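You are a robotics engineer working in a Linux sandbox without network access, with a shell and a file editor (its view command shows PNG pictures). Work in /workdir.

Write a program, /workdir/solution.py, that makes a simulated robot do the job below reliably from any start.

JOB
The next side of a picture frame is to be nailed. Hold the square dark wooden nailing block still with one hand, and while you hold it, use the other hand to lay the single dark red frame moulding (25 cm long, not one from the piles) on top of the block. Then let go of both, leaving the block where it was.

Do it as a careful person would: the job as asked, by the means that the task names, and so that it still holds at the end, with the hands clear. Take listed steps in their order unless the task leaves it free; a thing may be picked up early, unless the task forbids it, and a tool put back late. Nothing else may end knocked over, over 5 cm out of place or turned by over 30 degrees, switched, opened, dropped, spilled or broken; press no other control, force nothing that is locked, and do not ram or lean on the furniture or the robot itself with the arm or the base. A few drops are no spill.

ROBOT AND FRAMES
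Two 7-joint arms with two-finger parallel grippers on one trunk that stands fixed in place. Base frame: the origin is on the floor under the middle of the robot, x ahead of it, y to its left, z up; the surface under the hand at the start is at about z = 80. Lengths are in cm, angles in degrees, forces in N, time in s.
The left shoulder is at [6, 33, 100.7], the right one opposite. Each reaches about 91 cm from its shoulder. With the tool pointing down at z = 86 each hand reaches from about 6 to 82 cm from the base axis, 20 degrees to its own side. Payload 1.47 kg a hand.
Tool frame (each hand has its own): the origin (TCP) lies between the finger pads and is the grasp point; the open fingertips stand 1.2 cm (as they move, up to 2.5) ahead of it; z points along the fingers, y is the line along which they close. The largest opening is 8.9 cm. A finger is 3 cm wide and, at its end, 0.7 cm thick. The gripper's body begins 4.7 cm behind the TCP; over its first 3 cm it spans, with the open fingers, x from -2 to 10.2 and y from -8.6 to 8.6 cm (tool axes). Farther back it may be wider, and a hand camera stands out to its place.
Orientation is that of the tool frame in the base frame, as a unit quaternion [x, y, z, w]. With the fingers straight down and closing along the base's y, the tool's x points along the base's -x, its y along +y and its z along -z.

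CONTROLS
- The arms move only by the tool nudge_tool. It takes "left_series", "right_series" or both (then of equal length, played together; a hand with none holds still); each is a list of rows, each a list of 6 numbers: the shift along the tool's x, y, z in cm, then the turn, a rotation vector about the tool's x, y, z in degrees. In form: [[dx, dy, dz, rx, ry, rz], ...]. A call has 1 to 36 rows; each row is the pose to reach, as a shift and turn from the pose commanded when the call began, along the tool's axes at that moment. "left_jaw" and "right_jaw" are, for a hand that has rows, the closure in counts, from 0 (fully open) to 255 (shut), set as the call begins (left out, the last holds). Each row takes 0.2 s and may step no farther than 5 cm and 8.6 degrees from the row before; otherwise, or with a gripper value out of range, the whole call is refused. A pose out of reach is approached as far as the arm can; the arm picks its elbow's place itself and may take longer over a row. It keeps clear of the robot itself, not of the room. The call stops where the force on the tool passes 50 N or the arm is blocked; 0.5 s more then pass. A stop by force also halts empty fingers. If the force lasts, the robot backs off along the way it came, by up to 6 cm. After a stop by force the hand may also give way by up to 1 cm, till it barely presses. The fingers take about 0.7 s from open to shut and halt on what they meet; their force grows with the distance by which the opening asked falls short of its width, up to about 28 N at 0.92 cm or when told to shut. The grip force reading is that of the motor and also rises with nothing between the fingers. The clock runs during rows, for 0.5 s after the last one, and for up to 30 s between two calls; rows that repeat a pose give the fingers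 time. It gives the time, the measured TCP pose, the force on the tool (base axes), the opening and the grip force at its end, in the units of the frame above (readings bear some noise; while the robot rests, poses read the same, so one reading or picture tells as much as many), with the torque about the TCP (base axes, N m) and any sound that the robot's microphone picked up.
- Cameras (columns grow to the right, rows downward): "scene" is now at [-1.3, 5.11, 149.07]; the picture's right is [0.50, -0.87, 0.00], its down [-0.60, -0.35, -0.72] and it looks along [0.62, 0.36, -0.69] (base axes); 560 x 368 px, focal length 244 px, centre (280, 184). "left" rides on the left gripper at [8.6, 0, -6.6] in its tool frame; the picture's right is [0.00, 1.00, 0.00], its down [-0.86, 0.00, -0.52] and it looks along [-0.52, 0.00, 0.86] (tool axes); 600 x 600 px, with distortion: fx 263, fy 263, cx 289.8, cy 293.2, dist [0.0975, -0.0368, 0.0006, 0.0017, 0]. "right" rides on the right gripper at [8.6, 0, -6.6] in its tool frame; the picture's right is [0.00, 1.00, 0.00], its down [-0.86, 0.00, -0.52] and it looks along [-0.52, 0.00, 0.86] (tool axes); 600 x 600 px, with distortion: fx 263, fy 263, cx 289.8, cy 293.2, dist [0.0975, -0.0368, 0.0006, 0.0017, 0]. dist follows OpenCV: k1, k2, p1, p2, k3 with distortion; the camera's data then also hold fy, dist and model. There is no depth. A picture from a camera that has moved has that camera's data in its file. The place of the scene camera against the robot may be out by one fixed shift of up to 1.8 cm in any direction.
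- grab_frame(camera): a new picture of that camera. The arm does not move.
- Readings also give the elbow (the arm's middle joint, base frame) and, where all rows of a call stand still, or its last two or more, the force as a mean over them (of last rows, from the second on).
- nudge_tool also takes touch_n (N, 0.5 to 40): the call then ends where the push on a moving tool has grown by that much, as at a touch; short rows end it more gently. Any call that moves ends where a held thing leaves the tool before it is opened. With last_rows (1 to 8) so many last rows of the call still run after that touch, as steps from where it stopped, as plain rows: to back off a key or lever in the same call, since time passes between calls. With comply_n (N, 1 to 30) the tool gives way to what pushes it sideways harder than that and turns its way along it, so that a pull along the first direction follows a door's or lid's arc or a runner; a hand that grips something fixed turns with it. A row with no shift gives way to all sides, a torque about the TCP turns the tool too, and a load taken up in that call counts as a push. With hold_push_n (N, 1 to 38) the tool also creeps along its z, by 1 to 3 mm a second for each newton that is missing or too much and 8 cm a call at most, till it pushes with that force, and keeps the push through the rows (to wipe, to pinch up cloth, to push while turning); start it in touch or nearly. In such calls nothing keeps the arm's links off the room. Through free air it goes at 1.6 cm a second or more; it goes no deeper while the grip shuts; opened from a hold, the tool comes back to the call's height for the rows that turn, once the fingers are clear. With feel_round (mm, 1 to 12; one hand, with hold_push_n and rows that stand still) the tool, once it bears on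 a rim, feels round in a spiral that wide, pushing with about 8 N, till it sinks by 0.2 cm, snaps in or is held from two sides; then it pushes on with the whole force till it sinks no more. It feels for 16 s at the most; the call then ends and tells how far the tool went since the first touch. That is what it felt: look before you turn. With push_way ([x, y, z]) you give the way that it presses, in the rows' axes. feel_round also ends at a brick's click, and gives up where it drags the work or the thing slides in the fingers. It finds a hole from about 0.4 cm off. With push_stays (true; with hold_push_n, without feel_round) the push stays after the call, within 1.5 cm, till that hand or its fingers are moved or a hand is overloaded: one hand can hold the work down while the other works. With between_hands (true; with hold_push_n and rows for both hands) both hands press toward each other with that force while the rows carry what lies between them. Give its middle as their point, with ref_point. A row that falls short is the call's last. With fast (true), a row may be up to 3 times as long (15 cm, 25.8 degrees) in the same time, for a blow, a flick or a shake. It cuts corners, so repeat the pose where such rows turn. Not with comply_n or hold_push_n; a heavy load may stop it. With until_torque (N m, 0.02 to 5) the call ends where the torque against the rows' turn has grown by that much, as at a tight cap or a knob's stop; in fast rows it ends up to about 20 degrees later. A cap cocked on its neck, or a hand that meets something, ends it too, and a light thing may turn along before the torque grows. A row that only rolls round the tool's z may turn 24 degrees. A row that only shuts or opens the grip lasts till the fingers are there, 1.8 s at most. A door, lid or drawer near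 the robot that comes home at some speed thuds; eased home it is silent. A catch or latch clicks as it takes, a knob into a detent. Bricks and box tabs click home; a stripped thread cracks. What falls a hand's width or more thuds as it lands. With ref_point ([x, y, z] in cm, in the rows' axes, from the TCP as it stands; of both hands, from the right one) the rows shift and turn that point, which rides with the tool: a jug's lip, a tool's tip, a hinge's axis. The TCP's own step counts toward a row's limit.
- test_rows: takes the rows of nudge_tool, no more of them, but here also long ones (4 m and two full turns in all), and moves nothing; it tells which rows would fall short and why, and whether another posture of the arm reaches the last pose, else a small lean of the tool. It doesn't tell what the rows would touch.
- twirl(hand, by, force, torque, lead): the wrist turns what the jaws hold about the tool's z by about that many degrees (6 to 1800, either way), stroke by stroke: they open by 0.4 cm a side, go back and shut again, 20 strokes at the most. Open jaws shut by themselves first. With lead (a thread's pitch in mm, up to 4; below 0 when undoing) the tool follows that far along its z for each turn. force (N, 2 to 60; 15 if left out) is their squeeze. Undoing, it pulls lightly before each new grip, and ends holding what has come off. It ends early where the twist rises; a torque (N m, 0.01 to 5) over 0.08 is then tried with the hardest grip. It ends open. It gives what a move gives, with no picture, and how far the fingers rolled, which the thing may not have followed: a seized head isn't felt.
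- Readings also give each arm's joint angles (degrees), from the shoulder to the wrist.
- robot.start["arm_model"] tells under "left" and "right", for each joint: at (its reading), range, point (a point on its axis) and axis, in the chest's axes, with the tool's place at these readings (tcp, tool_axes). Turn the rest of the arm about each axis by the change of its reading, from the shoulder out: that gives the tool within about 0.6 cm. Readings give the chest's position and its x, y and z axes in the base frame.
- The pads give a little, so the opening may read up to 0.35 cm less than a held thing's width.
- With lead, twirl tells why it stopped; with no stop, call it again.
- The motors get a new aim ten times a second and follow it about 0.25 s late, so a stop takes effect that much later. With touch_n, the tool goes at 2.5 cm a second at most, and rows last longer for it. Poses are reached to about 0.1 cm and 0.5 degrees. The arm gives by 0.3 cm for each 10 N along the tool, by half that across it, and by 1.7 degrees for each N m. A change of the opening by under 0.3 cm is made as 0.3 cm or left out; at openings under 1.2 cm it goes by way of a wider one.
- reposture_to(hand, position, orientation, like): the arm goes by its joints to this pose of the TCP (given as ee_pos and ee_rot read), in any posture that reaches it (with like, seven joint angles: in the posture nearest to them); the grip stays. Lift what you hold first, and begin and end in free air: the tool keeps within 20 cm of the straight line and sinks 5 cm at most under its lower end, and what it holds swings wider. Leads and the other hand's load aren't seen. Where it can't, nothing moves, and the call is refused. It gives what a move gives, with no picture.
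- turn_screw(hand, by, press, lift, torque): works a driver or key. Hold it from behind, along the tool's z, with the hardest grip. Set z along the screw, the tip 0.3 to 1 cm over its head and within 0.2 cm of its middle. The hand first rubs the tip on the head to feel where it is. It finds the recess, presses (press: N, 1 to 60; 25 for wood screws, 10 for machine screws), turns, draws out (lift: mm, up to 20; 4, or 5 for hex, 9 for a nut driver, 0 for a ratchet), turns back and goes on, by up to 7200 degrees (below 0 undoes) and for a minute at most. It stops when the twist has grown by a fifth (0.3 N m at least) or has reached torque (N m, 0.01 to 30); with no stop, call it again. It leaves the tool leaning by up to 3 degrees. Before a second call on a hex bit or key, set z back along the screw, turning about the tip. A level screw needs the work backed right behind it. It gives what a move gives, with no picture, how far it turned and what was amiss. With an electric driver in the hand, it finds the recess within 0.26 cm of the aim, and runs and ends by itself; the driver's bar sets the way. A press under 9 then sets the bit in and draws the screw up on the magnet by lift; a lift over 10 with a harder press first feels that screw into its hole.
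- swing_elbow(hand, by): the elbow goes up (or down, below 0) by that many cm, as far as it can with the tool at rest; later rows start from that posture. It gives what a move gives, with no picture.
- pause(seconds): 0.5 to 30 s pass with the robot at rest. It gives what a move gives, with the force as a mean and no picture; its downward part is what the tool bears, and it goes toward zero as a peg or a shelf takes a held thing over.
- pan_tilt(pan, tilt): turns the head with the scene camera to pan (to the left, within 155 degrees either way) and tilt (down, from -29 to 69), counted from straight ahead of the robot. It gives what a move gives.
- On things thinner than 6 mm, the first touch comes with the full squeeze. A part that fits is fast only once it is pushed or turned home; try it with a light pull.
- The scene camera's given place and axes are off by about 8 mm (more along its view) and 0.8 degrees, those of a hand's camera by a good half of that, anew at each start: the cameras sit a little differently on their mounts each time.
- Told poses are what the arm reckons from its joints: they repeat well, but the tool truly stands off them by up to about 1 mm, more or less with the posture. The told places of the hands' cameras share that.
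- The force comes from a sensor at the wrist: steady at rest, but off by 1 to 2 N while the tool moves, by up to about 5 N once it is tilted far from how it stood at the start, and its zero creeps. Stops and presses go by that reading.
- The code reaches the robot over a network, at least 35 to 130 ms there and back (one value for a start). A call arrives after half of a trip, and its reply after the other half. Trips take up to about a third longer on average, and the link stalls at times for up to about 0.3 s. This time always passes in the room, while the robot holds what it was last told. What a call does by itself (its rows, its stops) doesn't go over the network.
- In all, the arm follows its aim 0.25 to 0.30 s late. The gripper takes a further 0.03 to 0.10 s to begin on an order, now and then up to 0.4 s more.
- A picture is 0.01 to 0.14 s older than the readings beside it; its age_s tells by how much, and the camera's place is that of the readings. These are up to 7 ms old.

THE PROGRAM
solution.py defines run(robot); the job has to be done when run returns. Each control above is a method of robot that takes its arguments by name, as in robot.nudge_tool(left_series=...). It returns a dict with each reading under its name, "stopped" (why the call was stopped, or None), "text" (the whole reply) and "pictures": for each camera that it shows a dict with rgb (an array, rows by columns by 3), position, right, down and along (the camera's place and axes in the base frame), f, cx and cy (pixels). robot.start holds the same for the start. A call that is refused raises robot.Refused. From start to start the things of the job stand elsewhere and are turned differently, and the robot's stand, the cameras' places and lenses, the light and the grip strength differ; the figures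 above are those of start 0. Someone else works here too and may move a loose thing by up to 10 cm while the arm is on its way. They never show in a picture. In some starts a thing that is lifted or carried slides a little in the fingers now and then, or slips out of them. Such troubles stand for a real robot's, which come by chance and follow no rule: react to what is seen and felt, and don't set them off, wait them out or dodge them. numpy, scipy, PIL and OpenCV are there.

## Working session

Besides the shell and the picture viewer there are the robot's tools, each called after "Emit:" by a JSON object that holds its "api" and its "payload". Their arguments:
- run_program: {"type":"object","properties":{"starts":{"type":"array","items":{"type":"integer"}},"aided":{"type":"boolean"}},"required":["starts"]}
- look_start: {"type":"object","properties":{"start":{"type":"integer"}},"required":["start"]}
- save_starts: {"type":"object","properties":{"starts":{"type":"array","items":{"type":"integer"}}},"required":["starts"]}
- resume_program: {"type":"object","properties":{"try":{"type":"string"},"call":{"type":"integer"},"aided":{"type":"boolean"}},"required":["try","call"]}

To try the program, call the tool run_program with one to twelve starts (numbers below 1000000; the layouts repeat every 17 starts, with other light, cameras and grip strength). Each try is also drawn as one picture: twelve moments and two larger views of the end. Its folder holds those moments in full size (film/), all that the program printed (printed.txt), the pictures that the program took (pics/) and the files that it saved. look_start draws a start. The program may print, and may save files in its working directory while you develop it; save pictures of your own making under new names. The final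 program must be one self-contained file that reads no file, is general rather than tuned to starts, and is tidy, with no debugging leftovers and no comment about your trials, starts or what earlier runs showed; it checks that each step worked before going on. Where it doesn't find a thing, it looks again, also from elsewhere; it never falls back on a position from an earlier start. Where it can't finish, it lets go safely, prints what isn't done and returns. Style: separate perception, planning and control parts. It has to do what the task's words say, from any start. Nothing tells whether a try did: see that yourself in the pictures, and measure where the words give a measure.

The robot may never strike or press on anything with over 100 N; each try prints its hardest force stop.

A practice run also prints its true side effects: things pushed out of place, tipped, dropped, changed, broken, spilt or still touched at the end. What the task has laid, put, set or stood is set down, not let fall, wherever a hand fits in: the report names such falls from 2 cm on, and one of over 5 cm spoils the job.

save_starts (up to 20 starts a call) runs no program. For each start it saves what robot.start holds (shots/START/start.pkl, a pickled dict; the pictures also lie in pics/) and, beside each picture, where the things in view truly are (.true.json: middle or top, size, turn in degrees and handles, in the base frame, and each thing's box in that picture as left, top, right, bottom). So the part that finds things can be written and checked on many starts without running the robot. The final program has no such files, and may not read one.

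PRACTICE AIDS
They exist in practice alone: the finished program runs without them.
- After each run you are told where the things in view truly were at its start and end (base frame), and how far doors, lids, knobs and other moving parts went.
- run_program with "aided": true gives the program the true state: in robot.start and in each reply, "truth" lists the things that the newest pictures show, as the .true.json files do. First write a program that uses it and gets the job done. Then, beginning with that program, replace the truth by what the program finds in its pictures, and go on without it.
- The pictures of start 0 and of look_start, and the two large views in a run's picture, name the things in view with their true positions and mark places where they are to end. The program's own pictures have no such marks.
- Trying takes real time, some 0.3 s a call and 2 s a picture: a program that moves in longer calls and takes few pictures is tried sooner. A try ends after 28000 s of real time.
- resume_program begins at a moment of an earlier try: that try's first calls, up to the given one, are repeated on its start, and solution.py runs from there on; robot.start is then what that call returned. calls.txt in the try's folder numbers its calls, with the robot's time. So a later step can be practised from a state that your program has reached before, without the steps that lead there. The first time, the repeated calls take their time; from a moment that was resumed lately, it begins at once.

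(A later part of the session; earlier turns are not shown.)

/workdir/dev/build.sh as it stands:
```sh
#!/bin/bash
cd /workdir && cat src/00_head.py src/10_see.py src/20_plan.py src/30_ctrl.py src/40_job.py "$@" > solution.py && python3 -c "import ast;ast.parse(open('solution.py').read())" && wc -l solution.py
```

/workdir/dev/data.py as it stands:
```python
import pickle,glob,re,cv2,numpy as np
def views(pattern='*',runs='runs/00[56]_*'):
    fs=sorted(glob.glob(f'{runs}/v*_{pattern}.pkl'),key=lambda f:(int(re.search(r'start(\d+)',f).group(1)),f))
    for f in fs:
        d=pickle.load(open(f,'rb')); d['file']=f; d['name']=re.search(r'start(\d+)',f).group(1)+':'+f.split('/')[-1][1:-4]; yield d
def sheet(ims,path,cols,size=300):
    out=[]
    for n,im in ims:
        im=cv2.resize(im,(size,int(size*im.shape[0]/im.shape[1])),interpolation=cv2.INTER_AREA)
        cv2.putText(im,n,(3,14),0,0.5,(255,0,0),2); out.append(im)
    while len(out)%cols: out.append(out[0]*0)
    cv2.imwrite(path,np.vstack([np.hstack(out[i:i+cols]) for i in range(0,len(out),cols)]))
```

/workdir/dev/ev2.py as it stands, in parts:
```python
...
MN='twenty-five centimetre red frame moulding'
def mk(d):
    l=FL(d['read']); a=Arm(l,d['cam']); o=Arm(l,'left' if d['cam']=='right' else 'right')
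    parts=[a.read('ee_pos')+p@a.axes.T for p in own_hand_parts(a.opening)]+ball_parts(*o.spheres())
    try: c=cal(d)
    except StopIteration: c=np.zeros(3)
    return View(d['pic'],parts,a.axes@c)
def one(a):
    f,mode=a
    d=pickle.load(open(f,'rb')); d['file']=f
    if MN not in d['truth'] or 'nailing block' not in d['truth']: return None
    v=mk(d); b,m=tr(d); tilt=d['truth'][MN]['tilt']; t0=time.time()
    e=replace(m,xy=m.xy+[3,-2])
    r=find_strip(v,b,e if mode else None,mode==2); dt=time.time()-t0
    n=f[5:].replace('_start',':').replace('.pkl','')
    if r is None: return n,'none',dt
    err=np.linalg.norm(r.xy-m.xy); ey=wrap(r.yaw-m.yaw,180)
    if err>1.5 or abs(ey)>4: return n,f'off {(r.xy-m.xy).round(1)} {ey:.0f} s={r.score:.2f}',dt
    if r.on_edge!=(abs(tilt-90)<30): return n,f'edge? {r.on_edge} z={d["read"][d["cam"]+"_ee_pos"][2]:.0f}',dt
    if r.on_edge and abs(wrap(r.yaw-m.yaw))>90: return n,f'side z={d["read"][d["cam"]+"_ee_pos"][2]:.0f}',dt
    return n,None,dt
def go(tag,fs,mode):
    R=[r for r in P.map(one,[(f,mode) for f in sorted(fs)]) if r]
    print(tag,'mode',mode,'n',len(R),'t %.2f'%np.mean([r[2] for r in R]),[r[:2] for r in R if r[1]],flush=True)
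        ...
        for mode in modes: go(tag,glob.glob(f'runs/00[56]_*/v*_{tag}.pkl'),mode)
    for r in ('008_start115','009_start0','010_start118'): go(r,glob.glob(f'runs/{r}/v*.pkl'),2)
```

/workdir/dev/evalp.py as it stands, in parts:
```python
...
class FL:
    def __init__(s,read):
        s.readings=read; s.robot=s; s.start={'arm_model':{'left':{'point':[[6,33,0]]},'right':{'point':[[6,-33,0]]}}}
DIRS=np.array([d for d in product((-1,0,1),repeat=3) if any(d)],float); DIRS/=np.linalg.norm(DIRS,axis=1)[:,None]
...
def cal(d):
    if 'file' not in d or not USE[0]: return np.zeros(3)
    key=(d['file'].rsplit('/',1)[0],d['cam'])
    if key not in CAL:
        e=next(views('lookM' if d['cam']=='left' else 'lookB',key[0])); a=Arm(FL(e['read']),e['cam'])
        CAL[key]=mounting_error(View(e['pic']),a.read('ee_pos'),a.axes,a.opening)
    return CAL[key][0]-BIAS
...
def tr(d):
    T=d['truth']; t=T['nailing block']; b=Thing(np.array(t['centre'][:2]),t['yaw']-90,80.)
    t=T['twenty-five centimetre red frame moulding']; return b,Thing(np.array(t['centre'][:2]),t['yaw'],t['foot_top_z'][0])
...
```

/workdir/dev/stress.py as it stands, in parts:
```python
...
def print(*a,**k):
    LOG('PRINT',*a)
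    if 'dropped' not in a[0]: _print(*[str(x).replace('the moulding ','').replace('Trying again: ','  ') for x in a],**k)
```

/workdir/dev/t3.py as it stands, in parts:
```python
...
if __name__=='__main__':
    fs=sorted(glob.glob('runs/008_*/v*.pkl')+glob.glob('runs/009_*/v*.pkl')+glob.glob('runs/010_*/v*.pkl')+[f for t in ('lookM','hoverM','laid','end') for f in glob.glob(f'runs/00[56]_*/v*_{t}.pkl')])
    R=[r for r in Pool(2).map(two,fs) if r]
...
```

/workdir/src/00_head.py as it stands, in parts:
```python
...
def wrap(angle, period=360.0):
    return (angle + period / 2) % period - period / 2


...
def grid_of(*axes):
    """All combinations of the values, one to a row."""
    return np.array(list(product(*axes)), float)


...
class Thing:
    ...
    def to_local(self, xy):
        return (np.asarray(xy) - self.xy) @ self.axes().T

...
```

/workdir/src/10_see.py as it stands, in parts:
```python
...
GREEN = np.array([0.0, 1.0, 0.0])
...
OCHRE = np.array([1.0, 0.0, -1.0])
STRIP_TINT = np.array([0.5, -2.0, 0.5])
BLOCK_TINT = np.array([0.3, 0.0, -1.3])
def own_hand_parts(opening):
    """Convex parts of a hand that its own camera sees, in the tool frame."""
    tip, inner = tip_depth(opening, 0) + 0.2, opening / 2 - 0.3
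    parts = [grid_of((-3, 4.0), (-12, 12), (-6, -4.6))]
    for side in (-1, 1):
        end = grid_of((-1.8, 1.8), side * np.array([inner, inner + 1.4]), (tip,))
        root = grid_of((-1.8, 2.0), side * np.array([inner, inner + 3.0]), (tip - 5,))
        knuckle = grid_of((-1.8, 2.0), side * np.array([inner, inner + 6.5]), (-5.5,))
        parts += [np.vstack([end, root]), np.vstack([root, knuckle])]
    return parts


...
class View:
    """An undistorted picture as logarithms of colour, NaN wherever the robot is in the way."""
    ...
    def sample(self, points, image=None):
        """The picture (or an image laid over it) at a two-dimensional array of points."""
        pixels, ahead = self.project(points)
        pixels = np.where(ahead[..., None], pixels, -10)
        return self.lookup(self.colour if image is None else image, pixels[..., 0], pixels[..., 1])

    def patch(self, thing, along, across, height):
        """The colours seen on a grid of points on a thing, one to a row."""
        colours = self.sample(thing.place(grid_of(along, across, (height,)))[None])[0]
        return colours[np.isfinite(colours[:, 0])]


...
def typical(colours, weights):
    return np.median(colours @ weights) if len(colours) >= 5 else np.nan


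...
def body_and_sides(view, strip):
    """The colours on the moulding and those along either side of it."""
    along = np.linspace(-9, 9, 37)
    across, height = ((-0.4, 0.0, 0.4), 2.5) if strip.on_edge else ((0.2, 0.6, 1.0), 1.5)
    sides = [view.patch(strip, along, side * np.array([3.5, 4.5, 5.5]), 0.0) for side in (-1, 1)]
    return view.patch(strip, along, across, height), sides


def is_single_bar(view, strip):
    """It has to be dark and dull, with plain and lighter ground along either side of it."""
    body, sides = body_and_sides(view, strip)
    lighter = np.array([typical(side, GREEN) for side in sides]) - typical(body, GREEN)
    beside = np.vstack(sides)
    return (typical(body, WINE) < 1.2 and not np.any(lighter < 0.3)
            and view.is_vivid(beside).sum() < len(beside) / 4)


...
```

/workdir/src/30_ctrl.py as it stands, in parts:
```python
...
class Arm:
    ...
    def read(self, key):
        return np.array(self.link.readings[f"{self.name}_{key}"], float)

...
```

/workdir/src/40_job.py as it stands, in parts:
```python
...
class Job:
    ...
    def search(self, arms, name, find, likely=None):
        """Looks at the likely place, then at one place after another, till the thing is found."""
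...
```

```bash
cd /workdir; head -12 runs/013_start1/printed.txt | cut -c1-200; grep -n "DROPPED\|RESULT\|TROUBLE" runs/013_start1/log.txt | head -12; awk '/DROPPED/{c++} c>=1' runs/013_start1/log.txt | grep -v "mounting\|send" | head -40 | cut -c1-230
```

```text
The block is at (65.2, 1.1, 80.0) at -172 degrees, at (51.8, 31.4, 80.0) at 163 degrees.
The right hand holds the block.
  drop loc=[1.8, -8.0] z=83.9 yaw=-51 tilt=0 block=[65.4, 0.8],-83.0
0 RESULT loc=[-0.7, -0.1] z=83.9 yaw=-59 tilt=0 block=[65.4, 0.8],-83.0
  drop loc=[2.6, -8.5] z=83.9 yaw=-42 tilt=0 block=[65.4, 0.8],-83.0
1 RESULT loc=[-0.8, -0.0] z=83.9 yaw=-59 tilt=0 block=[65.4, 0.8],-83.0
  drop loc=[1.4, -15.5] z=80.9 yaw=-13 tilt=180 block=[65.4, 0.8],-83.0
2 RESULT loc=[0.6, 0.6] z=83.9 yaw=-56 tilt=180 block=[65.4, 0.8],-83.0
  drop loc=[2.3, -14.1] z=83.1 yaw=-73 tilt=169 block=[65.4, 0.8],-83.0
3 RESULT loc=[1.5, -1.0] z=83.9 yaw=-50 tilt=180 block=[65.4, 0.8],-83.0
  is not under the hand.
  is not under the hand.
42:DROPPED loc=[1.8, -8.0] z=83.9 yaw=-51 tilt=0 block=[65.4, 0.8],-83.0
65:RESULT loc=[-0.7, -0.1] z=83.9 yaw=-59 tilt=0 block=[65.4, 0.8],-83.0
97:DROPPED loc=[2.6, -8.5] z=83.9 yaw=-42 tilt=0 block=[65.4, 0.8],-83.0
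120:RESULT loc=[-0.8, -0.0] z=83.9 yaw=-59 tilt=0 block=[65.4, 0.8],-83.0
153:DROPPED loc=[1.4, -15.5] z=80.9 yaw=-13 tilt=180 block=[65.4, 0.8],-83.0
177:RESULT loc=[0.6, 0.6] z=83.9 yaw=-56 tilt=180 block=[65.4, 0.8],-83.0
210:DROPPED loc=[2.3, -14.1] z=83.1 yaw=-73 tilt=169 block=[65.4, 0.8],-83.0
237:RESULT loc=[1.5, -1.0] z=83.9 yaw=-50 tilt=180 block=[65.4, 0.8],-83.0
504:PRINT TROUBLE the moulding could not be laid on the block loc=[1.5, -1.0] z=83.9 yaw=-50 tilt=180 block=[65.4, 0.8],-83.0
675:PRINT TROUBLE the moulding could not be laid on the block loc=[1.5, -1.0] z=83.9 yaw=-50 tilt=180 block=[65.4, 0.8],-83.0
853:PRINT TROUBLE the moulding could not be laid on the block loc=[1.5, -1.0] z=83.9 yaw=-50 tilt=180 block=[65.4, 0.8],-83.0
856:PRINT TROUBLE the block is not held loc=[1.5, -1.0] z=83.9 yaw=-50 tilt=180 block=[65.4, 0.8],-83.0
DROPPED loc=[1.8, -8.0] z=83.9 yaw=-51 tilt=0 block=[65.4, 0.8],-83.0
PRINT Trying again: dropped.
  untwist (array([ -2., -33.,  12., 138.,   2.,  45.,   8.]), 57.4) 0.00s
PIC 11 searchstrip left t 59.8 [48.2, 8.9, 109.0, -0.1, 29.9, -0.0] J [-3, -21, 34, 125, -4, 48, 34] ('nailing', [65.4, 0.8, 81.8], -83.0, 0) ('twenty-', [62.6, 8.5, 83.9], -44.0, 0)
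  find_strip (62.4, 8.7, 83.0) at 136 degrees s=0.79 slope=0 edge=False 0.45s
  choose_transfer ([62.4, 8.7, 86.2, -44.0, 30.0, 0.0], 6.5, 0.0, [[62.4, 8.7, 88.0, -44.0, 30.0, 0.0], [65.9, 1.2, 88.0, -52.5, 30.0, 0.0]], [65.9, 1.2, 86.2, -52.5, 30.0, 0.0]) 0.19s
PIC 12 hover left t 62.6 [62.4, 8.6, 96.3, -44.1, 29.9, 0.0] J [-2, 13, 25, 114, 13, 27, -34] ('nailing', [65.4, 0.8, 81.8], -83.0, 0) ('twenty-', [62.6, 8.5, 83.9], -44.0, 0)
  find_strip (62.5, 8.7, 83.0) at 136 degrees s=0.86 slope=0 edge=False 0.48s
PIC 13 straddle left t 67.4 [62.4, 8.7, 86.2, -44.0, 30.4, 0.2] J [-2, 24, 25, 119, 13, 12, -37] ('nailing', [65.4, 0.8, 81.8], -83.0, 0) ('twenty-', [62.6, 8.5, 83.9], -44.0, 0)
  find_strip (62.7, 8.4, 83.0) at 136 degrees s=0.81 slope=0 edge=False 0.50s
  take ([62.4, 8.7, 86.2, -44.0, 30.0, 0.0], 6.5, 0.0, [[62.4, 8.7, 88.0, -44.0, 30.0, 0.0], [65.9, 1.2, 88.0, -52.5, 30.0, 0.0]], [65.9, 1.2, 86.2, -52.5, 30.0, 0.0]) 0.01s
PIC 14 searchstrip left t 84.4 [52.0, 1.1, 109.1, 0.3, 29.8, -0.2] J [-38, -8, 75, 108, -14, 51, 46] ('nailing', [65.4, 0.8, 81.8], -83.0, 0) ('twenty-', [66.1, 1.0, 83.9], -52.0, 0)
  find_strip (65.9, 1.2, 83.0) at 128 degrees s=0.75 slope=0 edge=False 0.48s
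RESULT loc=[-0.7, -0.1] z=83.9 yaw=-59 tilt=0 block=[65.4, 0.8],-83.0
PIC 15 searchstrip left t 84.4 [52.0, 1.1, 109.1, 0.3, 29.8, -0.2] J [-38, -8, 75, 108, -14, 51, 46] ('nailing', [65.4, 0.8, 81.8], -83.0, 0) ('twenty-', [66.1, 1.0, 83.9], -52.0, 0)
  find_strip (65.8, 1.4, 83.0) at 128 degrees s=0.75 slope=0 edge=False 0.47s
  choose_transfer ([65.8, 1.4, 86.0, -52.0, 50.0, 0.0], 6.5, 0.0, [[65.8, 1.4, 87.8, -52.0, 50.0, 0.0], [64.4, 1.0, 87.8, -42.5, 50.0, 0.0]], [64.4, 1.0, 86.0, -42.5, 50.0, 0.0]) 0.19s
PIC 16 hover left t 89.2 [65.8, 1.4, 96.0, -52.1, 50.0, -0.1] J [-29, 38, 59, 113, -20, 4, -22] ('nailing', [65.4, 0.8, 81.8], -83.0, 0) ('twenty-', [66.1, 1.0, 83.9], -52.0, 0)
  find_strip (66.0, 0.3, 83.0) at 128 degrees s=0.82 slope=0 edge=True 0.49s
PIC 17 straddle left t 93.2 [65.7, 1.4, 86.0, -52.1, 49.9, -0.0] J [-19, 46, 46, 114, -22, -8, -24] ('nailing', [65.4, 0.8, 81.8], -83.0, 0) ('twenty-', [66.1, 1.0, 83.9], -52.0, 0)
  find_strip (65.4, 1.1, 83.0) at 128 degrees s=0.78 slope=0 edge=True 0.55s
PIC 18 searchstrip left t 111.9 [39.9, 21.9, 109.0, -0.1, 30.2, 0.3] J [-19, -56, 30, 145, 26, 58, -3] ('nailing', [65.4, 0.8, 81.8], -83.0, 0) ('twenty-', [54.5, 21.6, 80.9], -6.0, 0)
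  find_strip (54.2, 21.9, 80.0) at 174 degrees s=0.89 slope=0 edge=False 0.48s
  choose_transfer ([54.2, 21.9, 83.2, -6.5, 30.0, 0.0], 6.5, 0, [[54.2, 21.9, 88.0, -6.5, 30.0, 0.0], [65.9, 1.2, 88.0, -52.5, 30.0, 0.0]], [65.9, 1.2, 86.2, -52.5, 30.0, 0.0]) 0.22s
PIC 19 hover left t 115.2 [54.2, 21.9, 93.2, -6.6, 30.1, -0.3] J [-40, -12, 55, 143, 17, 14, -4] ('nailing', [65.4, 0.8, 81.8], -83.0, 0) ('twenty-', [54.5, 21.6, 80.9], -6.0, 0)
  find_strip (54.4, 21.8, 80.0) at 174 degrees s=0.94 slope=0 edge=False 0.48s
PIC 20 straddle left t 119.7 [54.2, 21.8, 83.2, -6.4, 30.2, -0.1] J [-134, -10, 152, 147, 19, -6, -6] ('nailing', [65.4, 0.8, 81.8], -83.0, 0) ('twenty-', [54.5, 21.6, 80.9], -6.0, 0)
  find_strip (54.3, 21.9, 80.0) at 172 degrees s=0.90 slope=0 edge=False 0.52s
  take ([54.2, 21.9, 83.2, -6.5, 30.0, 0.0], 6.5, 0, [[54.2, 21.9, 88.0, -6.5, 30.0, 0.0], [65.9, 1.2, 88.0, -52.5, 30.0, 0.0]], [65.9, 1.2, 86.2, -52.5, 30.0, 0.0]) 0.01s
PIC 21 x left t 128.7 [61.5, 9.0, 88.0, -35.4, 30.1, -0.1] J [-129, -20, 152, 119, 48, 18, -50] ('nailing', [65.4, 0.8, 81.8], -83.0, 0) ('twenty-', [61.8, 8.9, 83.9], -35.0, 0)
DROPPED loc=[2.6, -8.5] z=83.9 yaw=-42 tilt=0 block=[65.4, 0.8],-83.0
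PRINT Trying again: dropped.
  untwist (array([ -2., -33.,  11., 138.,   2.,  45.,   8.]), 138.2) 0.00s
PIC 22 searchstrip left t 139.8 [47.6, 8.9, 109.0, 0.1, 30.0, 0.1] J [-3, -23, 34, 126, -4, 48, 34] ('nailing', [65.4, 0.8, 81.8], -83.0, 0) ('twenty-', [61.8, 8.9, 83.9], -35.0, 0)
  find_strip (61.5, 9.0, 83.0) at 144 degrees s=0.76 slope=0 edge=False 0.59s
  choose_transfer ([61.5, 9.0, 86.2, -35.5, 30.0, 0.0], 6.5, 0.0, [[61.5, 9.0, 88.0, -35.5, 30.0, 0.0], [65.9, 1.2, 88.0, -52.5, 30.0, 0.0]], [65.9, 1.2, 86.2, -52.5, 30.0, 0.0]) 0.22s
PIC 23 hover left t 143.5 [61.4, 9.0, 96.2, -35.2, 30.0, 0.1] J [-3, 10, 26, 118, 6, 23, -19] ('nailing', [65.4, 0.8, 81.8], -83.0, 0) ('twenty-', [61.8, 8.9, 83.9], -35.0, 0)
  find_strip (61.6, 9.1, 83.0) at 144 degrees s=0.87 slope=0 edge=False 0.50s
PIC 24 straddle left t 148.2 [61.4, 8.9, 86.1, -35.7, 29.8, -0.2] J [2, 21, 21, 123, 1, 9, -17] ('nailing', [65.4, 0.8, 81.8], -83.0, 0) ('twenty-', [61.8, 8.9, 83.9], -35.0, 0)
  find_strip (61.9, 8.8, 83.0) at 144 degrees s=0.80 slope=0 edge=False 0.51s
```

```bash
cd /workdir; grep -n "DROPPED\|RESULT\|TROUBLE" runs/013_start3/log.txt | cut -c1-150; awk '/DROPPED/{c++} c>=3' runs/013_start3/log.txt | grep -v "mounting\|send\|choose" | sed 's/J \[[^]]*\]//; s/(.nailing[^)]*)//' | head -30 | cut -c1-200
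```

```text
42:DROPPED loc=[-8.6, -5.2] z=83.9 yaw=85 tilt=0 block=[66.1, -1.6],-29.0
106:RESULT loc=[-0.8, -0.1] z=83.9 yaw=50 tilt=0 block=[66.1, -1.6],-29.0
168:DROPPED loc=[-14.6, -22.1] z=80.9 yaw=-67 tilt=180 block=[66.1, -1.6],-29.0
200:RESULT loc=[-1.0, -0.3] z=83.9 yaw=50 tilt=180 block=[66.1, -1.6],-29.0
233:DROPPED loc=[-8.4, -12.3] z=83.5 yaw=-81 tilt=168 block=[66.1, -1.6],-29.0
501:PRINT TROUBLE the moulding could not be laid on the block loc=[-11.0, -16.2] z=82.9 yaw=72 tilt=170 block=[66.1, -1.6],-29.0
683:RESULT loc=[-11.7, -14.2] z=83.0 yaw=54 tilt=167 block=[66.1, -1.6],-29.0
773:DROPPED loc=[-16.1, -3.5] z=81.5 yaw=89 tilt=90 block=[66.1, -1.6],-29.0
828:RESULT loc=[-0.7, -0.5] z=83.9 yaw=61 tilt=0 block=[66.1, -1.6],-29.0
861:DROPPED loc=[-8.7, -14.2] z=82.5 yaw=24 tilt=19 block=[66.1, -1.6],-29.0
894:RESULT loc=[0.5, -0.7] z=83.9 yaw=51 tilt=0 block=[66.1, -1.6],-29.0
926:DROPPED loc=[-12.2, -15.6] z=82.4 yaw=29 tilt=16 block=[66.1, -1.6],-29.0
962:RESULT loc=[0.8, -0.5] z=83.9 yaw=50 tilt=0 block=[66.1, -1.6],-29.0
DROPPED loc=[-8.4, -12.3] z=83.5 yaw=-81 tilt=168 block=[66.1, -1.6],-29.0
PRINT Trying again: dropped.
  untwist (array([ -2., -33.,  11., 138.,   2.,  45.,   8.]), 319.2) 0.00s
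PIC 49 searchstrip left t 320.8 [47.0, 10.1, 108.9, -0.1, 29.9, -0.1]   ('twenty-', [58.0, 14.0, 83.1], -35.0, 170)
  find_strip (57.8, 13.7, 82.2) at -34 degrees s=0.65 slope=10 edge=False 0.52s
PIC 50 hover left t 323.9 [57.8, 13.7, 94.8, -34.2, 40.3, 0.1]   ('twenty-', [57.9, 14.3, 83.1], -37.0, 170)
  find_strip (52.3, 18.2, 80.0) at 144 degrees s=0.61 slope=0 edge=False 0.52s
PIC 51 hover left t 326.2 [52.3, 18.2, 93.2, -36.5, 29.9, -0.1]   ('twenty-', [57.8, 14.5, 83.0], -39.0, 170)
  find_strip (57.3, 14.7, 82.1) at -40 degrees s=0.64 slope=10 edge=False 0.52s
PIC 52 hover left t 328.2 [57.4, 14.7, 94.6, -39.7, 39.7, -0.2]   ('twenty-', [57.7, 14.6, 83.0], -40.0, 170)
  find_strip (52.8, 18.6, 80.0) at 140 degrees s=0.65 slope=0 edge=False 0.54s
PIC 53 hover left t 331.0 [52.8, 18.4, 93.1, -40.6, 30.3, 0.3]   ('twenty-', [57.7, 14.8, 83.0], -41.0, 170)
  find_strip (57.3, 14.8, 82.1) at -40 degrees s=0.65 slope=10 edge=False 0.52s
PIC 54 hover left t 333.8 [57.3, 14.9, 94.7, -40.4, 39.5, -0.1]   ('twenty-', [57.6, 14.9, 83.0], -42.0, 170)
  find_strip (52.8, 19.0, 80.0) at 138 degrees s=0.65 slope=0 edge=False 0.55s
PRINT Trying again: the moulding is not under the hand.
PIC 55 searchstrip left t 336.7 [38.8, 19.0, 108.9, 0.4, 30.3, -0.1]   ('twenty-', [57.6, 15.1, 83.0], -42.0, 170)
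  find_strip (57.3, 14.7, 82.1) at -42 degrees s=0.63 slope=10 edge=False 0.51s
PIC 56 hover left t 339.7 [57.4, 14.6, 94.6, -42.9, 39.7, 0.4]   ('twenty-', [57.5, 15.2, 82.9], -43.0, 170)
  find_strip (53.6, 18.8, 80.0) at 136 degrees s=0.65 slope=0 edge=False 0.52s
PIC 57 hover left t 342.5 [53.6, 18.8, 93.1, -44.3, 29.8, -0.2]   ('twenty-', [57.5, 15.3, 82.9], -44.0, 170)
  find_strip (57.1, 15.4, 82.0) at -44 degrees s=0.64 slope=9 edge=False 0.49s
PIC 58 hover left t 344.5 [57.1, 15.4, 94.5, -44.4, 39.3, 0.1]   ('twenty-', [57.5, 15.3, 82.9], -44.0, 170)
  find_strip (53.1, 19.4, 80.0) at 134 degrees s=0.65 slope=0 edge=False 0.49s
PIC 59 hover left t 346.4 [53.0, 19.4, 93.2, -45.3, 30.1, -0.4]   ('twenty-', [57.5, 15.3, 82.9], -44.0, 170)
  find_strip (57.1, 15.5, 82.1) at -44 degrees s=0.64 slope=9 edge=False 0.48s
PIC 60 hover left t 349.1 [57.2, 15.6, 94.5, -43.8, 39.5, 0.4]   ('twenty-', [57.5, 15.3, 82.9], -44.0, 170)
  find_strip (53.6, 18.9, 80.0) at 136 degrees s=0.65 slope=0 edge=False 0.52s
PRINT Trying again: the moulding is not under the hand.
PIC 61 searchstrip left t 352.6 [39.6, 18.8, 109.0, -0.4, 29.9, -0.3]   ('twenty-', [57.5, 15.4, 82.9], -44.0, 170)
```

```bash
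cd /workdir; f() { grep -v "mounting\|choose" | sed 's/J \[[^]]*\]//; s/(.nailing[^)]*)//; s/ F \[.*//; s/stopped in row.*got/TOUCH/' | cut -c1-170; }; sed -n 237,275p runs/013_start1/log.txt | f; echo; sed -n 655,683p runs/013_start3/log.txt | f; sed -n 851,857p runs/013_start1/log.txt | cut -c1-250
```

```text
RESULT loc=[1.5, -1.0] z=83.9 yaw=-50 tilt=180 block=[65.4, 0.8],-83.0
PIC 49 searchstrip left t 364.2 [49.6, 1.8, 108.9, 0.3, 29.8, -0.2]   ('twenty-', [63.8, 1.6, 83.9], 137.0, 180)
  find_strip None 0.48s
  find_strip None 0.39s
PIC 50 searchstrip left t 368.1 [48.0, 25.9, 109.0, 0.0, 29.9, 0.0]   ('twenty-', [63.8, 1.6, 83.9], 137.0, 180)
  find_strip (63.2, 1.9, 83.0) at 136 degrees s=0.51 slope=0 edge=False 0.49s
PIC 51 hover left t 372.4 [63.2, 2.0, 96.0, -43.7, 50.0, -0.0]   ('twenty-', [63.8, 1.6, 83.9], 137.0, 180)
  find_strip None 0.49s
away miss the moulding is not under the hand
PIC 52 searchstrip left t 377.6 [49.3, 1.8, 109.0, 0.2, 30.1, 0.1]   ('twenty-', [63.8, 1.6, 83.9], 137.0, 180)
  find_strip None 0.49s
  find_strip None 0.42s
PIC 53 searchstrip left t 380.7 [48.0, 26.0, 109.1, -0.1, 30.1, 0.2]   ('twenty-', [63.8, 1.6, 83.9], 137.0, 180)
  find_strip (63.4, 1.7, 83.0) at 136 degrees s=0.51 slope=0 edge=False 0.48s
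PIC 54 hover left t 385.6 [63.4, 1.7, 95.8, -43.7, 49.4, 0.0]   ('twenty-', [63.8, 1.6, 83.9], 137.0, 180)
  find_strip None 0.48s
away miss the moulding is not under the hand
PIC 55 searchstrip left t 390.8 [49.4, 1.7, 109.0, 0.1, 30.1, 0.1]   ('twenty-', [63.8, 1.6, 83.9], 137.0, 180)
  find_strip None 0.52s
  find_strip None 0.41s
PIC 56 searchstrip left t 393.9 [47.9, 25.9, 109.0, -0.1, 30.0, -0.0]   ('twenty-', [63.8, 1.6, 83.9], 137.0, 180)
  find_strip (63.4, 1.7, 83.0) at 136 degrees s=0.51 slope=0 edge=False 0.48s
PIC 57 hover left t 398.0 [63.5, 1.8, 96.0, -43.3, 50.0, -0.2]   ('twenty-', [63.8, 1.6, 83.9], 137.0, 180)
  find_strip None 0.47s
away miss the moulding is not under the hand
PIC 58 searchstrip left t 407.9 [49.4, 1.8, 109.0, 0.1, 29.9, 0.1]   ('twenty-', [63.8, 1.6, 83.9], 137.0, 180)

PIC 151 hover left t 624.6 [56.0, 21.8, 93.1, -64.3, 40.1, -0.0]   ('twenty-', [59.3, 15.2, 83.0], -63.0, 167)
  find_strip (58.9, 15.6, 82.2) at -64 degrees s=0.62 slope=10 edge=False 0.52s
PRINT Trying again: the moulding is not under the hand.
PIC 152 searchstrip left t 627.9 [44.8, 15.6, 108.9, 0.2, 30.3, 0.1]   ('twenty-', [59.3, 15.3, 83.0], -64.0, 167)
  find_strip (59.4, 15.0, 82.3) at -62 degrees s=0.61 slope=11 edge=False 0.48s
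PIC 153 hover left t 632.3 [59.4, 15.0, 94.7, -62.1, 50.4, 0.0]   ('twenty-', [59.3, 15.4, 83.0], -64.0, 167)
  find_strip (56.4, 21.3, 80.0) at 115 degrees s=0.67 slope=0 edge=False 0.48s
PIC 154 hover left t 635.2 [56.5, 21.3, 93.1, -64.9, 40.1, 0.0]   ('twenty-', [59.3, 15.4, 83.0], -65.0, 167)
  find_strip (56.2, 22.2, 80.0) at 114 degrees s=0.59 slope=0 edge=False 0.49s
   send left 2 6.5 {} -> None [56.46, 21.22, 86.65, -65.05, 40.23, 0.01] w 6.49
   send left 9 None {'touch_n': 4.0} -> None [56.44, 21.29, 83.15, -65.05, 39.73, -0.1] w 6.49
PIC 155 straddle left t 639.5 [56.4, 21.3, 83.2, -65.0, 39.7, -0.1]   ('twenty-', [59.3, 15.5, 83.0], -65.0, 167)
  find_strip (56.5, 22.1, 80.0) at 114 degrees s=0.67 slope=0 edge=False 0.52s
   send left 4 0 {} -> None [56.41, 21.3, 83.13, -65.01, 39.67, -0.19] w 3.13
   send left 4 2.63 {} -> None [56.4, 21.3, 83.13, -65.03, 39.58, -0.14] w 3.13
  take ([56.4, 21.3, 83.1, -65.0, 40.0, 0.0], 6.5, 0, [[56.4, 21.3, 87.9, -65.0, 40.0, 0.0], [65.2, -2.2, 87.9, -68.0, 40.0, 0.0]], [65.2, -2.2, 86.1, -68.0, 40.0, 0.0]) 
   send left 9 None {'touch_n': 5.0} -> TOUCH [65.15, -2.32, 86.13, -68.1, 40.25, 0.21] w 3.09
   send left 4 5.13 {} -> None [65.13, -2.32, 86.14, -68.1, 40.25, 0.21] w 5.13
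  untwist (array([ -2., -33.,  11., 137.,   2.,  46.,   8.]), 666.4) 0.00s
PIC 156 searchstrip left t 669.8 [51.2, -2.2, 109.1, 0.1, 30.4, 0.3]   ('twenty-', [59.3, 15.5, 83.0], -65.0, 167)
  find_strip (68.0, -8.7, 83.0) at -66 degrees s=0.68 slope=0 edge=False 0.46s
RESULT loc=[-11.7, -14.2] z=83.0 yaw=54 tilt=167 block=[66.1, -1.6],-29.0
  find_strip None 0.48s
PRINT Trying again: the moulding is not under the hand.
PRINT TROUBLE the moulding could not be laid on the block loc=[1.5, -1.0] z=83.9 yaw=-50 tilt=180 block=[65.4, 0.8],-83.0
  untwist (array([ -2., -33.,  11., 138.,   2.,  45.,   8.]), 1074.5) 0.00s
   send right 10 None {'hold_push_n': 12.0, 'push_stays': True} -> None [48.0, -25.98, 103.93, 0.14, 29.91, -0.08] w 8.84 F [-0.1, 0.5, 0.6] [0.2, -0.2, -0.1]
PRINT TROUBLE the block is not held loc=[1.5, -1.0] z=83.9 yaw=-50 tilt=180 block=[65.4, 0.8],-83.0
PIC 201 survey right t 1078.1 [48.0, -26.0, 108.9, 0.1, 29.9, -0.1] J [-2, -33, 11, 138, 2, 45, 8] ('nailing', [65.4, 0.8, 81.8], -83.0, 0) ('twenty-', [63.8, 1.6, 83.9], 137.0, 180)
```

```bash
cd /workdir; cat > dev/raw.py <<'E'
import sys; sys.path.insert(0,'dev')
from data import *
ims=[]
for a in sys.argv[1:]:
    r,k=a.split(':'); f=glob.glob(f'runs/{r}/v{int(k):02d}_*.pkl')[0]; d=pickle.load(open(f,'rb'))
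    ims.append((f[5:],np.ascontiguousarray(d['pic']['rgb'][:,:,::-1])))
sheet(ims,'dev/v.png',min(4,len(ims)),420)
E
python3 dev/raw.py 013_start1:49 013_start1:50 013_start1:51 013_start3:49 013_start3:50 013_start3:155 013_start3:156 013_start3:157; sed -n 683,700p runs/013_start3/log.txt | grep "PIC\|find" | sed 's/J \[[^]]*\]//; s/(.nailing[^)]*)//' | cut -c1-170
```

```text
PIC 157 searchstrip left t 672.4 [54.1, -8.7, 108.9, 0.1, 30.3, -0.2]   ('twenty-', [68.2, -8.3, 83.9], -66.0, 180)
  find_strip (68.0, -8.7, 83.0) at -66 degrees s=0.68 slope=0 edge=False 0.46s
PIC 158 hover left t 676.1 [68.0, -8.6, 96.1, -65.5, 29.7, 0.2]   ('twenty-', [68.2, -8.3, 83.9], -66.0, 180)
  find_strip (67.9, -8.0, 83.0) at -66 degrees s=0.66 slope=0 edge=False 0.49s
PIC 159 straddle left t 681.0 [68.0, -8.7, 86.2, -65.4, 29.9, -0.0]   ('twenty-', [68.2, -8.3, 83.9], -66.0, 180)
  find_strip (68.2, -8.5, 83.0) at -66 degrees s=0.75 slope=0 edge=False 0.48s
```

View /workdir/dev/v.png

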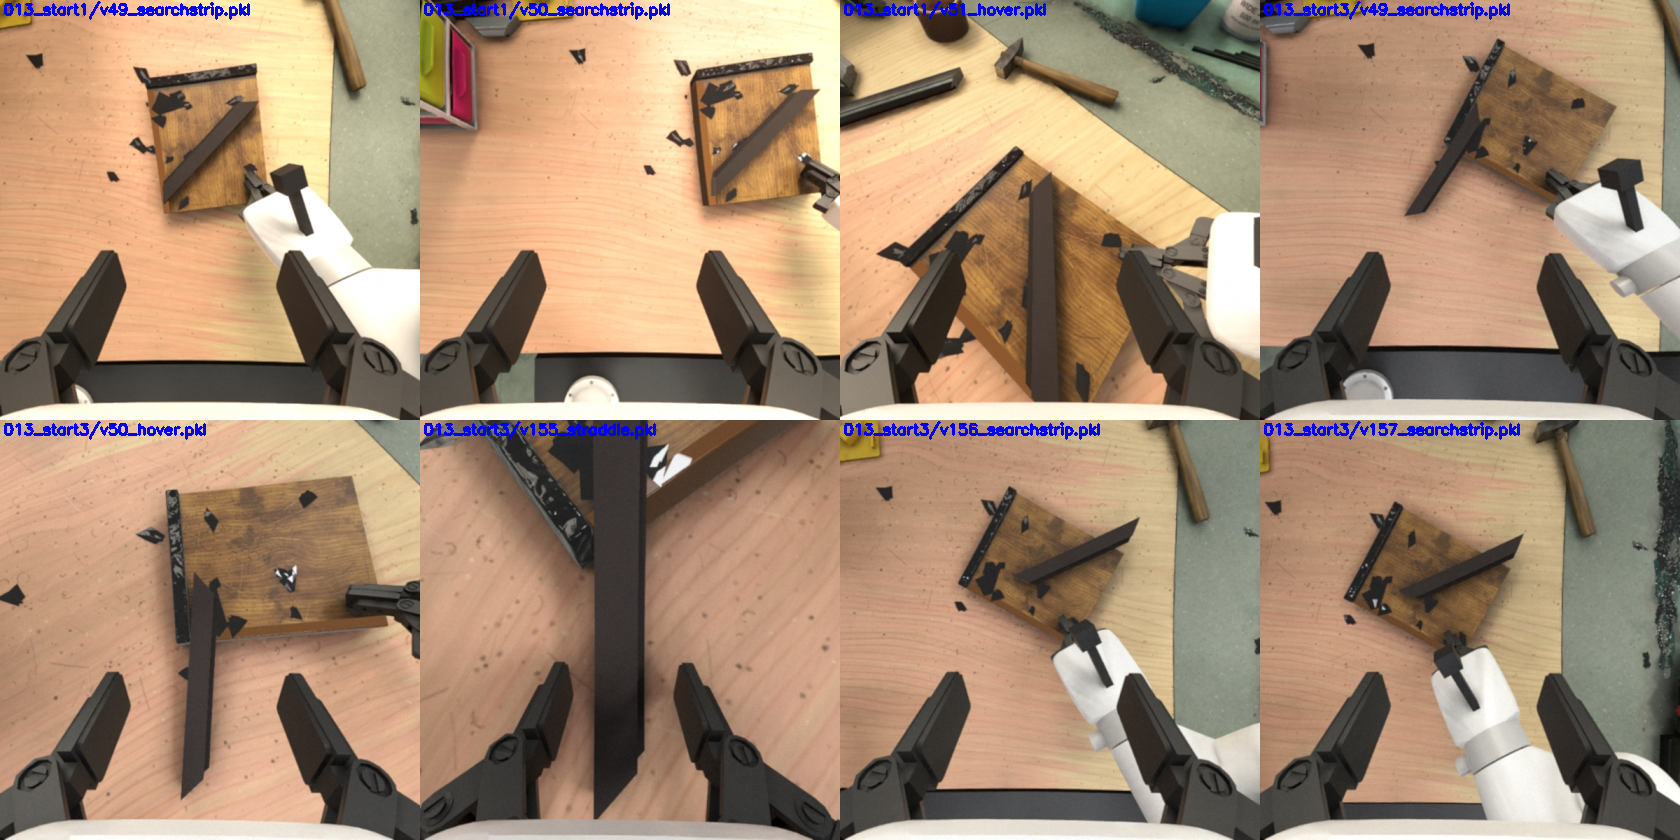

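```bash
cd /workdir; cat > dev/t4.py <<'E'
import sys; sys.path.insert(0,'dev')
from ev2 import *
# palm edge as a ray in the tool frame
for d in list(views('lookM'))[::2]:
    p=d['pic']; l=FL(d['read']); a=Arm(l,'left'); v=View(p); ax=a.axes; eye=(v.eye-a.position)@ax+cal(d)
    xs=np.arange(5,1.5,-.05); pts=a.position+(np.column_stack([xs,0*xs,0*xs-4.7])-cal(d))@ax.T
    c=v.sample(pts[None])[0]; g=np.abs(np.diff(c@OCHRE))+np.abs(np.diff(c@GREEN)); g=np.nan_to_num(g)
    print(d['name'],eye.round(1),round(p['f']),[round(float(x),2) for x in xs[np.argsort(-g)[:4]]],'seen from',xs[np.isfinite(c[:,0])][[0,-1]].round(2))
E
sed -i 's/^        s.readings=read; s.robot=s;/        s.readings=read; s.robot=s;/' dev/evalp.py; python3 dev/t4.py
```

```text
0:06_lookM [ 8.8  0.5 -6.9] 263 [4.75, 4.8, 2.3, 2.25] seen from [5.   1.55]
1:06_lookM [ 8.4  0.1 -6.2] 263 [5.0, 4.95, 4.65, 4.75] seen from [5.   1.55]
3:06_lookM [ 8.7  0.  -6.3] 263 [4.5, 4.45, 4.35, 4.4] seen from [5.   1.55]
5:06_lookM [ 8.6  0.2 -6.5] 263 [2.35, 2.4, 2.3, 3.35] seen from [5.   1.55]
7:06_lookM [ 8.1 -0.2 -6.9] 263 [2.4, 2.35, 4.75, 2.45] seen from [5.   1.55]
8:06_lookM [ 8.5 -0.  -6.3] 263 [3.1, 3.05, 3.0, 2.45] seen from [5.   1.55]
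10:06_lookM [ 8.1 -0.2 -6.9] 263 [2.25, 1.7, 2.3, 1.65] seen from [5.   1.55]
11:06_lookM [ 7.9  0.2 -6.2] 263 [2.35, 2.4, 2.3, 2.45] seen from [5.   1.55]
15:06_lookM [ 8.8  0.3 -6.8] 263 [3.6, 2.25, 3.55, 2.3] seen from [5.   1.55]
```

```bash
cd /workdir; cat > dev/t5.py <<'E'
import sys; sys.path.insert(0,'dev')
from ev2 import *
from collections import defaultdict
G=defaultdict(list)
fs=sorted(glob.glob('runs/013_*/v*.pkl'))[::2]+sorted(glob.glob('runs/010_*/v*.pkl'))[::3]+[f for t in ('lookM','hoverM','laid','end') for f in glob.glob(f'runs/00[56]_*/v*_{t}.pkl')]
for f in fs:
    d=pickle.load(open(f,'rb')); d['file']=f
    if MN not in d['truth'] or 'nailing block' not in d['truth'] or d['cam']!='left': continue
    b,m=tr(d); tilt=d['truth'][MN]['tilt']
    if tilt not in(0,90,180) or d['read']['left_gripper_width']<6: continue
    v=mk(d); m=replace(m,on_edge=tilt==90); body,sides=body_and_sides(v,m)
    if tilt==180: body=v.patch(m,np.linspace(-9,9,37),(-.5,0,.5),1.8)
    if len(body)<20 or len(np.vstack(sides))<20: continue
    G[tilt,m.base>82].append(np.median(body,0)-np.median(np.vstack(sides),0))
for k,v in sorted(G.items()):
    v=np.array(v); print(k,len(v),np.median(v,0).round(2))
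    for t in ((.5,-2,.5),(0,-2,1),(-.3,-2,1.3),(-.5,-1.5,1)): print('    ',t,np.percentile(v@t,(0,5,50)).round(2))
E
python3 dev/t5.py
```

```text
(0, False) 60 [-0.93 -1.21 -1.14]
     (0.5, -2, 0.5) [0.77 1.03 1.35]
     (0, -2, 1) [0.68 0.93 1.25]
     (-0.3, -2, 1.3) [0.63 0.86 1.21]
     (-0.5, -1.5, 1) [0.64 0.84 1.14]
(0, True) 34 [-0.46 -0.62 -0.45]
     (0.5, -2, 0.5) [0.25 0.33 0.79]
     (0, -2, 1) [0.31 0.35 0.77]
     (-0.3, -2, 1.3) [0.34 0.36 0.76]
     (-0.5, -1.5, 1) [0.31 0.34 0.69]
(90, False) 4 [-1.19 -1.3  -1.13]
     (0.5, -2, 0.5) [1.33 1.33 1.39]
     (0, -2, 1) [1.34 1.36 1.48]
     (-0.3, -2, 1.3) [1.35 1.37 1.51]
     (-0.5, -1.5, 1) [1.27 1.29 1.43]
(180, False) 14 [-1.17 -1.04 -0.88]
     (0.5, -2, 0.5) [0.86 0.95 1.07]
     (0, -2, 1) [1.   1.09 1.2 ]
     (-0.3, -2, 1.3) [1.08 1.16 1.29]
     (-0.5, -1.5, 1) [1.06 1.13 1.27]
(180, True) 119 [-0.67 -0.51 -0.19]
     (0.5, -2, 0.5) [0.52 0.59 0.61]
     (0, -2, 1) [0.76 0.83 0.87]
     (-0.3, -2, 1.3) [0.9  0.97 1.02]
     (-0.5, -1.5, 1) [0.84 0.9  0.95]
```

```bash
cd /workdir; python3 - <<'E'
p='src/10_see.py'; s=open(p).read()
s=s.replace("STRIP_TINT = np.array([0.5, -2.0, 0.5])","STRIP_TINT = np.array([0.0, -2.0, 1.0])")
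s=s.replace("grid_of((-3, 4.0), (-12, 12), (-6, -4.6))","grid_of((-3, 3.2), (-12, 12), (-6, -4.6))")
s=s.replace('''    lighter = np.array([typical(side, GREEN) for side in sides]) - typical(body, GREEN)
''','''    contrast = typical(body, STRIP_TINT) - np.array([typical(side, STRIP_TINT) for side in sides])
''').replace("not np.any(lighter < 0.3)","not np.any(contrast < 0.2)")
open(p,'w').write(s)
p='dev/ev2.py'; s=open(p).read()
s=s.replace("    if r.on_edge!=(abs(tilt-90)<30): return n,f'edge? {r.on_edge} z={d[\"read\"][d[\"cam\"]+\"_ee_pos\"][2]:.0f}',dt\n","")
s=s.replace("    if r.on_edge and abs(wrap(r.yaw-m.yaw))>90: return n,f'side z={d[\"read\"][d[\"cam\"]+\"_ee_pos\"][2]:.0f}',dt\n","")
s=s.replace("if err>1.5 or abs(ey)>4: return n,f'off {(r.xy-m.xy).round(1)} {ey:.0f} s={r.score:.2f}',dt","loc=m.to_local(r.xy)\n    if abs(loc[0])>2.5 or abs(loc[1])>1.1 or abs(ey)>4: return n,f'{loc.round(1)} {ey:.0f} s={r.score:.2f} T{tilt}',dt")
s=s.replace("Pool(4)","Pool(2)").replace("    for r in ('008_start115','009_start0','010_start118'): go(r,glob.glob(f'runs/{r}/v*.pkl'),2)","""    for r in ('008_start115','009_start0','010_start118'): go(r,sorted(glob.glob(f'runs/{r}/v*.pkl'))[::2],2)
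    for r in ('013_start1','013_start3'): go(r,[f for f in sorted(glob.glob(f'runs/{r}/v*.pkl')) if re.search('search|hover|strad',f)][::3],2)""")
open(p,'w').write(s)
E
OMP_NUM_THREADS=1 python3 dev/ev2.py
```

```text
lookM mode 0 n 17 t 0.41 []
lookM mode 1 n 17 t 0.25 []
lookM mode 2 n 17 t 0.48 []
hoverM mode 1 n 19 t 0.28 []
hoverM mode 2 n 19 t 0.50 []
around mode 1 n 19 t 0.27 [('006:4/v08_around', '[-1.8  0.5] 5 s=0.50 T0')]
around mode 2 n 19 t 0.51 [('006:4/v08_around', '[-1.8  0.5] 5 s=0.50 T0')]
laid mode 1 n 14 t 0.28 [('006:10/v17_laid', '[-2.8  0.2] 0 s=0.71 T0')]
laid mode 2 n 14 t 0.50 []
end mode 1 n 14 t 0.26 []
end mode 2 n 14 t 0.51 []
008_start115 mode 2 n 9 t 0.50 []
009_start0 mode 2 n 15 t 0.50 []
010_start118 mode 2 n 25 t 0.50 []
013_start1 mode 2 n 85 t 0.46 [('013:1/v123_hover', 'none'), ('013:1/v126_hover', 'none'), ('013:1/v129_hover', 'none'), ('013:1/v150_hover', 'none'), ('013:1/v153_hover', 'none'), ('013:1/v156_hover', 'none'), ('013:1/v180_hover', 'none'), ('013:1/v230_hover', 'none'), ('013:1/v233_hover', 'none'), ('013:1/v236_hover', 'none'), ('013:1/v239_hover', 'none'), ('013:1/v260_hover', 'none'), ('013:1/v282_hover', 'none'), ('013:1/v285_hover', 'none'), ('013:1/v45_hover', '[6.4 0. ] 2 s=0.69 T169'), ('013:1/v51_hover', 'none'), ('013:1/v54_hover', 'none'), ('013:1/v57_hover', 'none'), ('013:1/v60_hover', 'none'), ('013:1/v63_hover', 'none'), ('013:1/v66_hover', 'none'), ('013:1/v69_hover', 'none'), ('013:1/v72_hover', 'none'), ('013:1/v75_hover', 'none'), ('013:1/v78_hover', 'none'), ('013:1/v81_hover', 'none'), ('013:1/v84_hover', 'none'), ('013:1/v87_hover', 'none'), ('013:1/v90_hover', 'none'), ('013:1/v93_hover', 'none'), ('013:1/v96_hover', 'none'), ('013:1/v99_hover', 'none')]
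013_start3 mode 2 n 65 t 0.47 [('013:3/v100_hover', '[-5.3  0. ] -2 s=0.74 T170'), ('013:3/v106_hover', '[-5.3  0. ] -0 s=0.73 T170'), ('013:3/v112_hover', '[-5.2 -0.1] -0 s=0.73 T170'), ('013:3/v11_searchstrip', '[-1.1 -1.4] -1 s=0.72 T0'), ('013:3/v123_hover', '[-4.1  0. ] -2 s=0.70 T170'), ('013:3/v126_hover', '[-5.1  0.1] -1 s=0.69 T170'), ('013:3/v134_hover', '[-4.7  0. ] 0 s=0.70 T170'), ('013:3/v145_hover', '[-7.1  0.2] -2 s=0.68 T167'), ('013:3/v150_hover', '[-6.1 -0. ] -1 s=0.72 T167'), ('013:3/v153_hover', '[-6.4  0.1] -2 s=0.70 T167'), ('013:3/v156_searchstrip', 'none'), ('013:3/v161_hover', '[-3.7 -0.1] -0 s=0.77 T133'), ('013:3/v164_hover', '[-4.5 -0. ] -2 s=0.77 T133'), ('013:3/v184_searchstrip', '[ 0.7 -1.4] -0 s=0.76 T0'), ('013:3/v187_straddle', '[-3.  -0.5] -2 s=0.69 T0'), ('013:3/v18_searchstrip', '[-0.9 -1.3] -1 s=0.74 T0'), ('013:3/v208_straddle', '[-2.8  0.1] 0 s=0.75 T16'), ('013:3/v50_hover', '[-10.   -0.1] -1 s=0.66 T170'), ('013:3/v56_hover', '[-5.9 -0.1] 0 s=0.69 T170'), ('013:3/v62_hover', '[-5.  -0.2] -0 s=0.70 T170'), ('013:3/v68_hover', '[-5.  -0.1] -1 s=0.71 T170'), ('013:3/v74_hover', '[-5.9 -0.1] -0 s=0.70 T170'), ('013:3/v80_hover', '[-4.9 -0.1] 0 s=0.73 T170'), ('013:3/v86_hover', '[-5.3  0.1] -2 s=0.73 T170'), ('013:3/v92_hover', '[-5.2  0. ] -2 s=0.73 T170'), ('013:3/v98_hover', '[-5.2  0.1] -1 s=0.74 T170')]
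```

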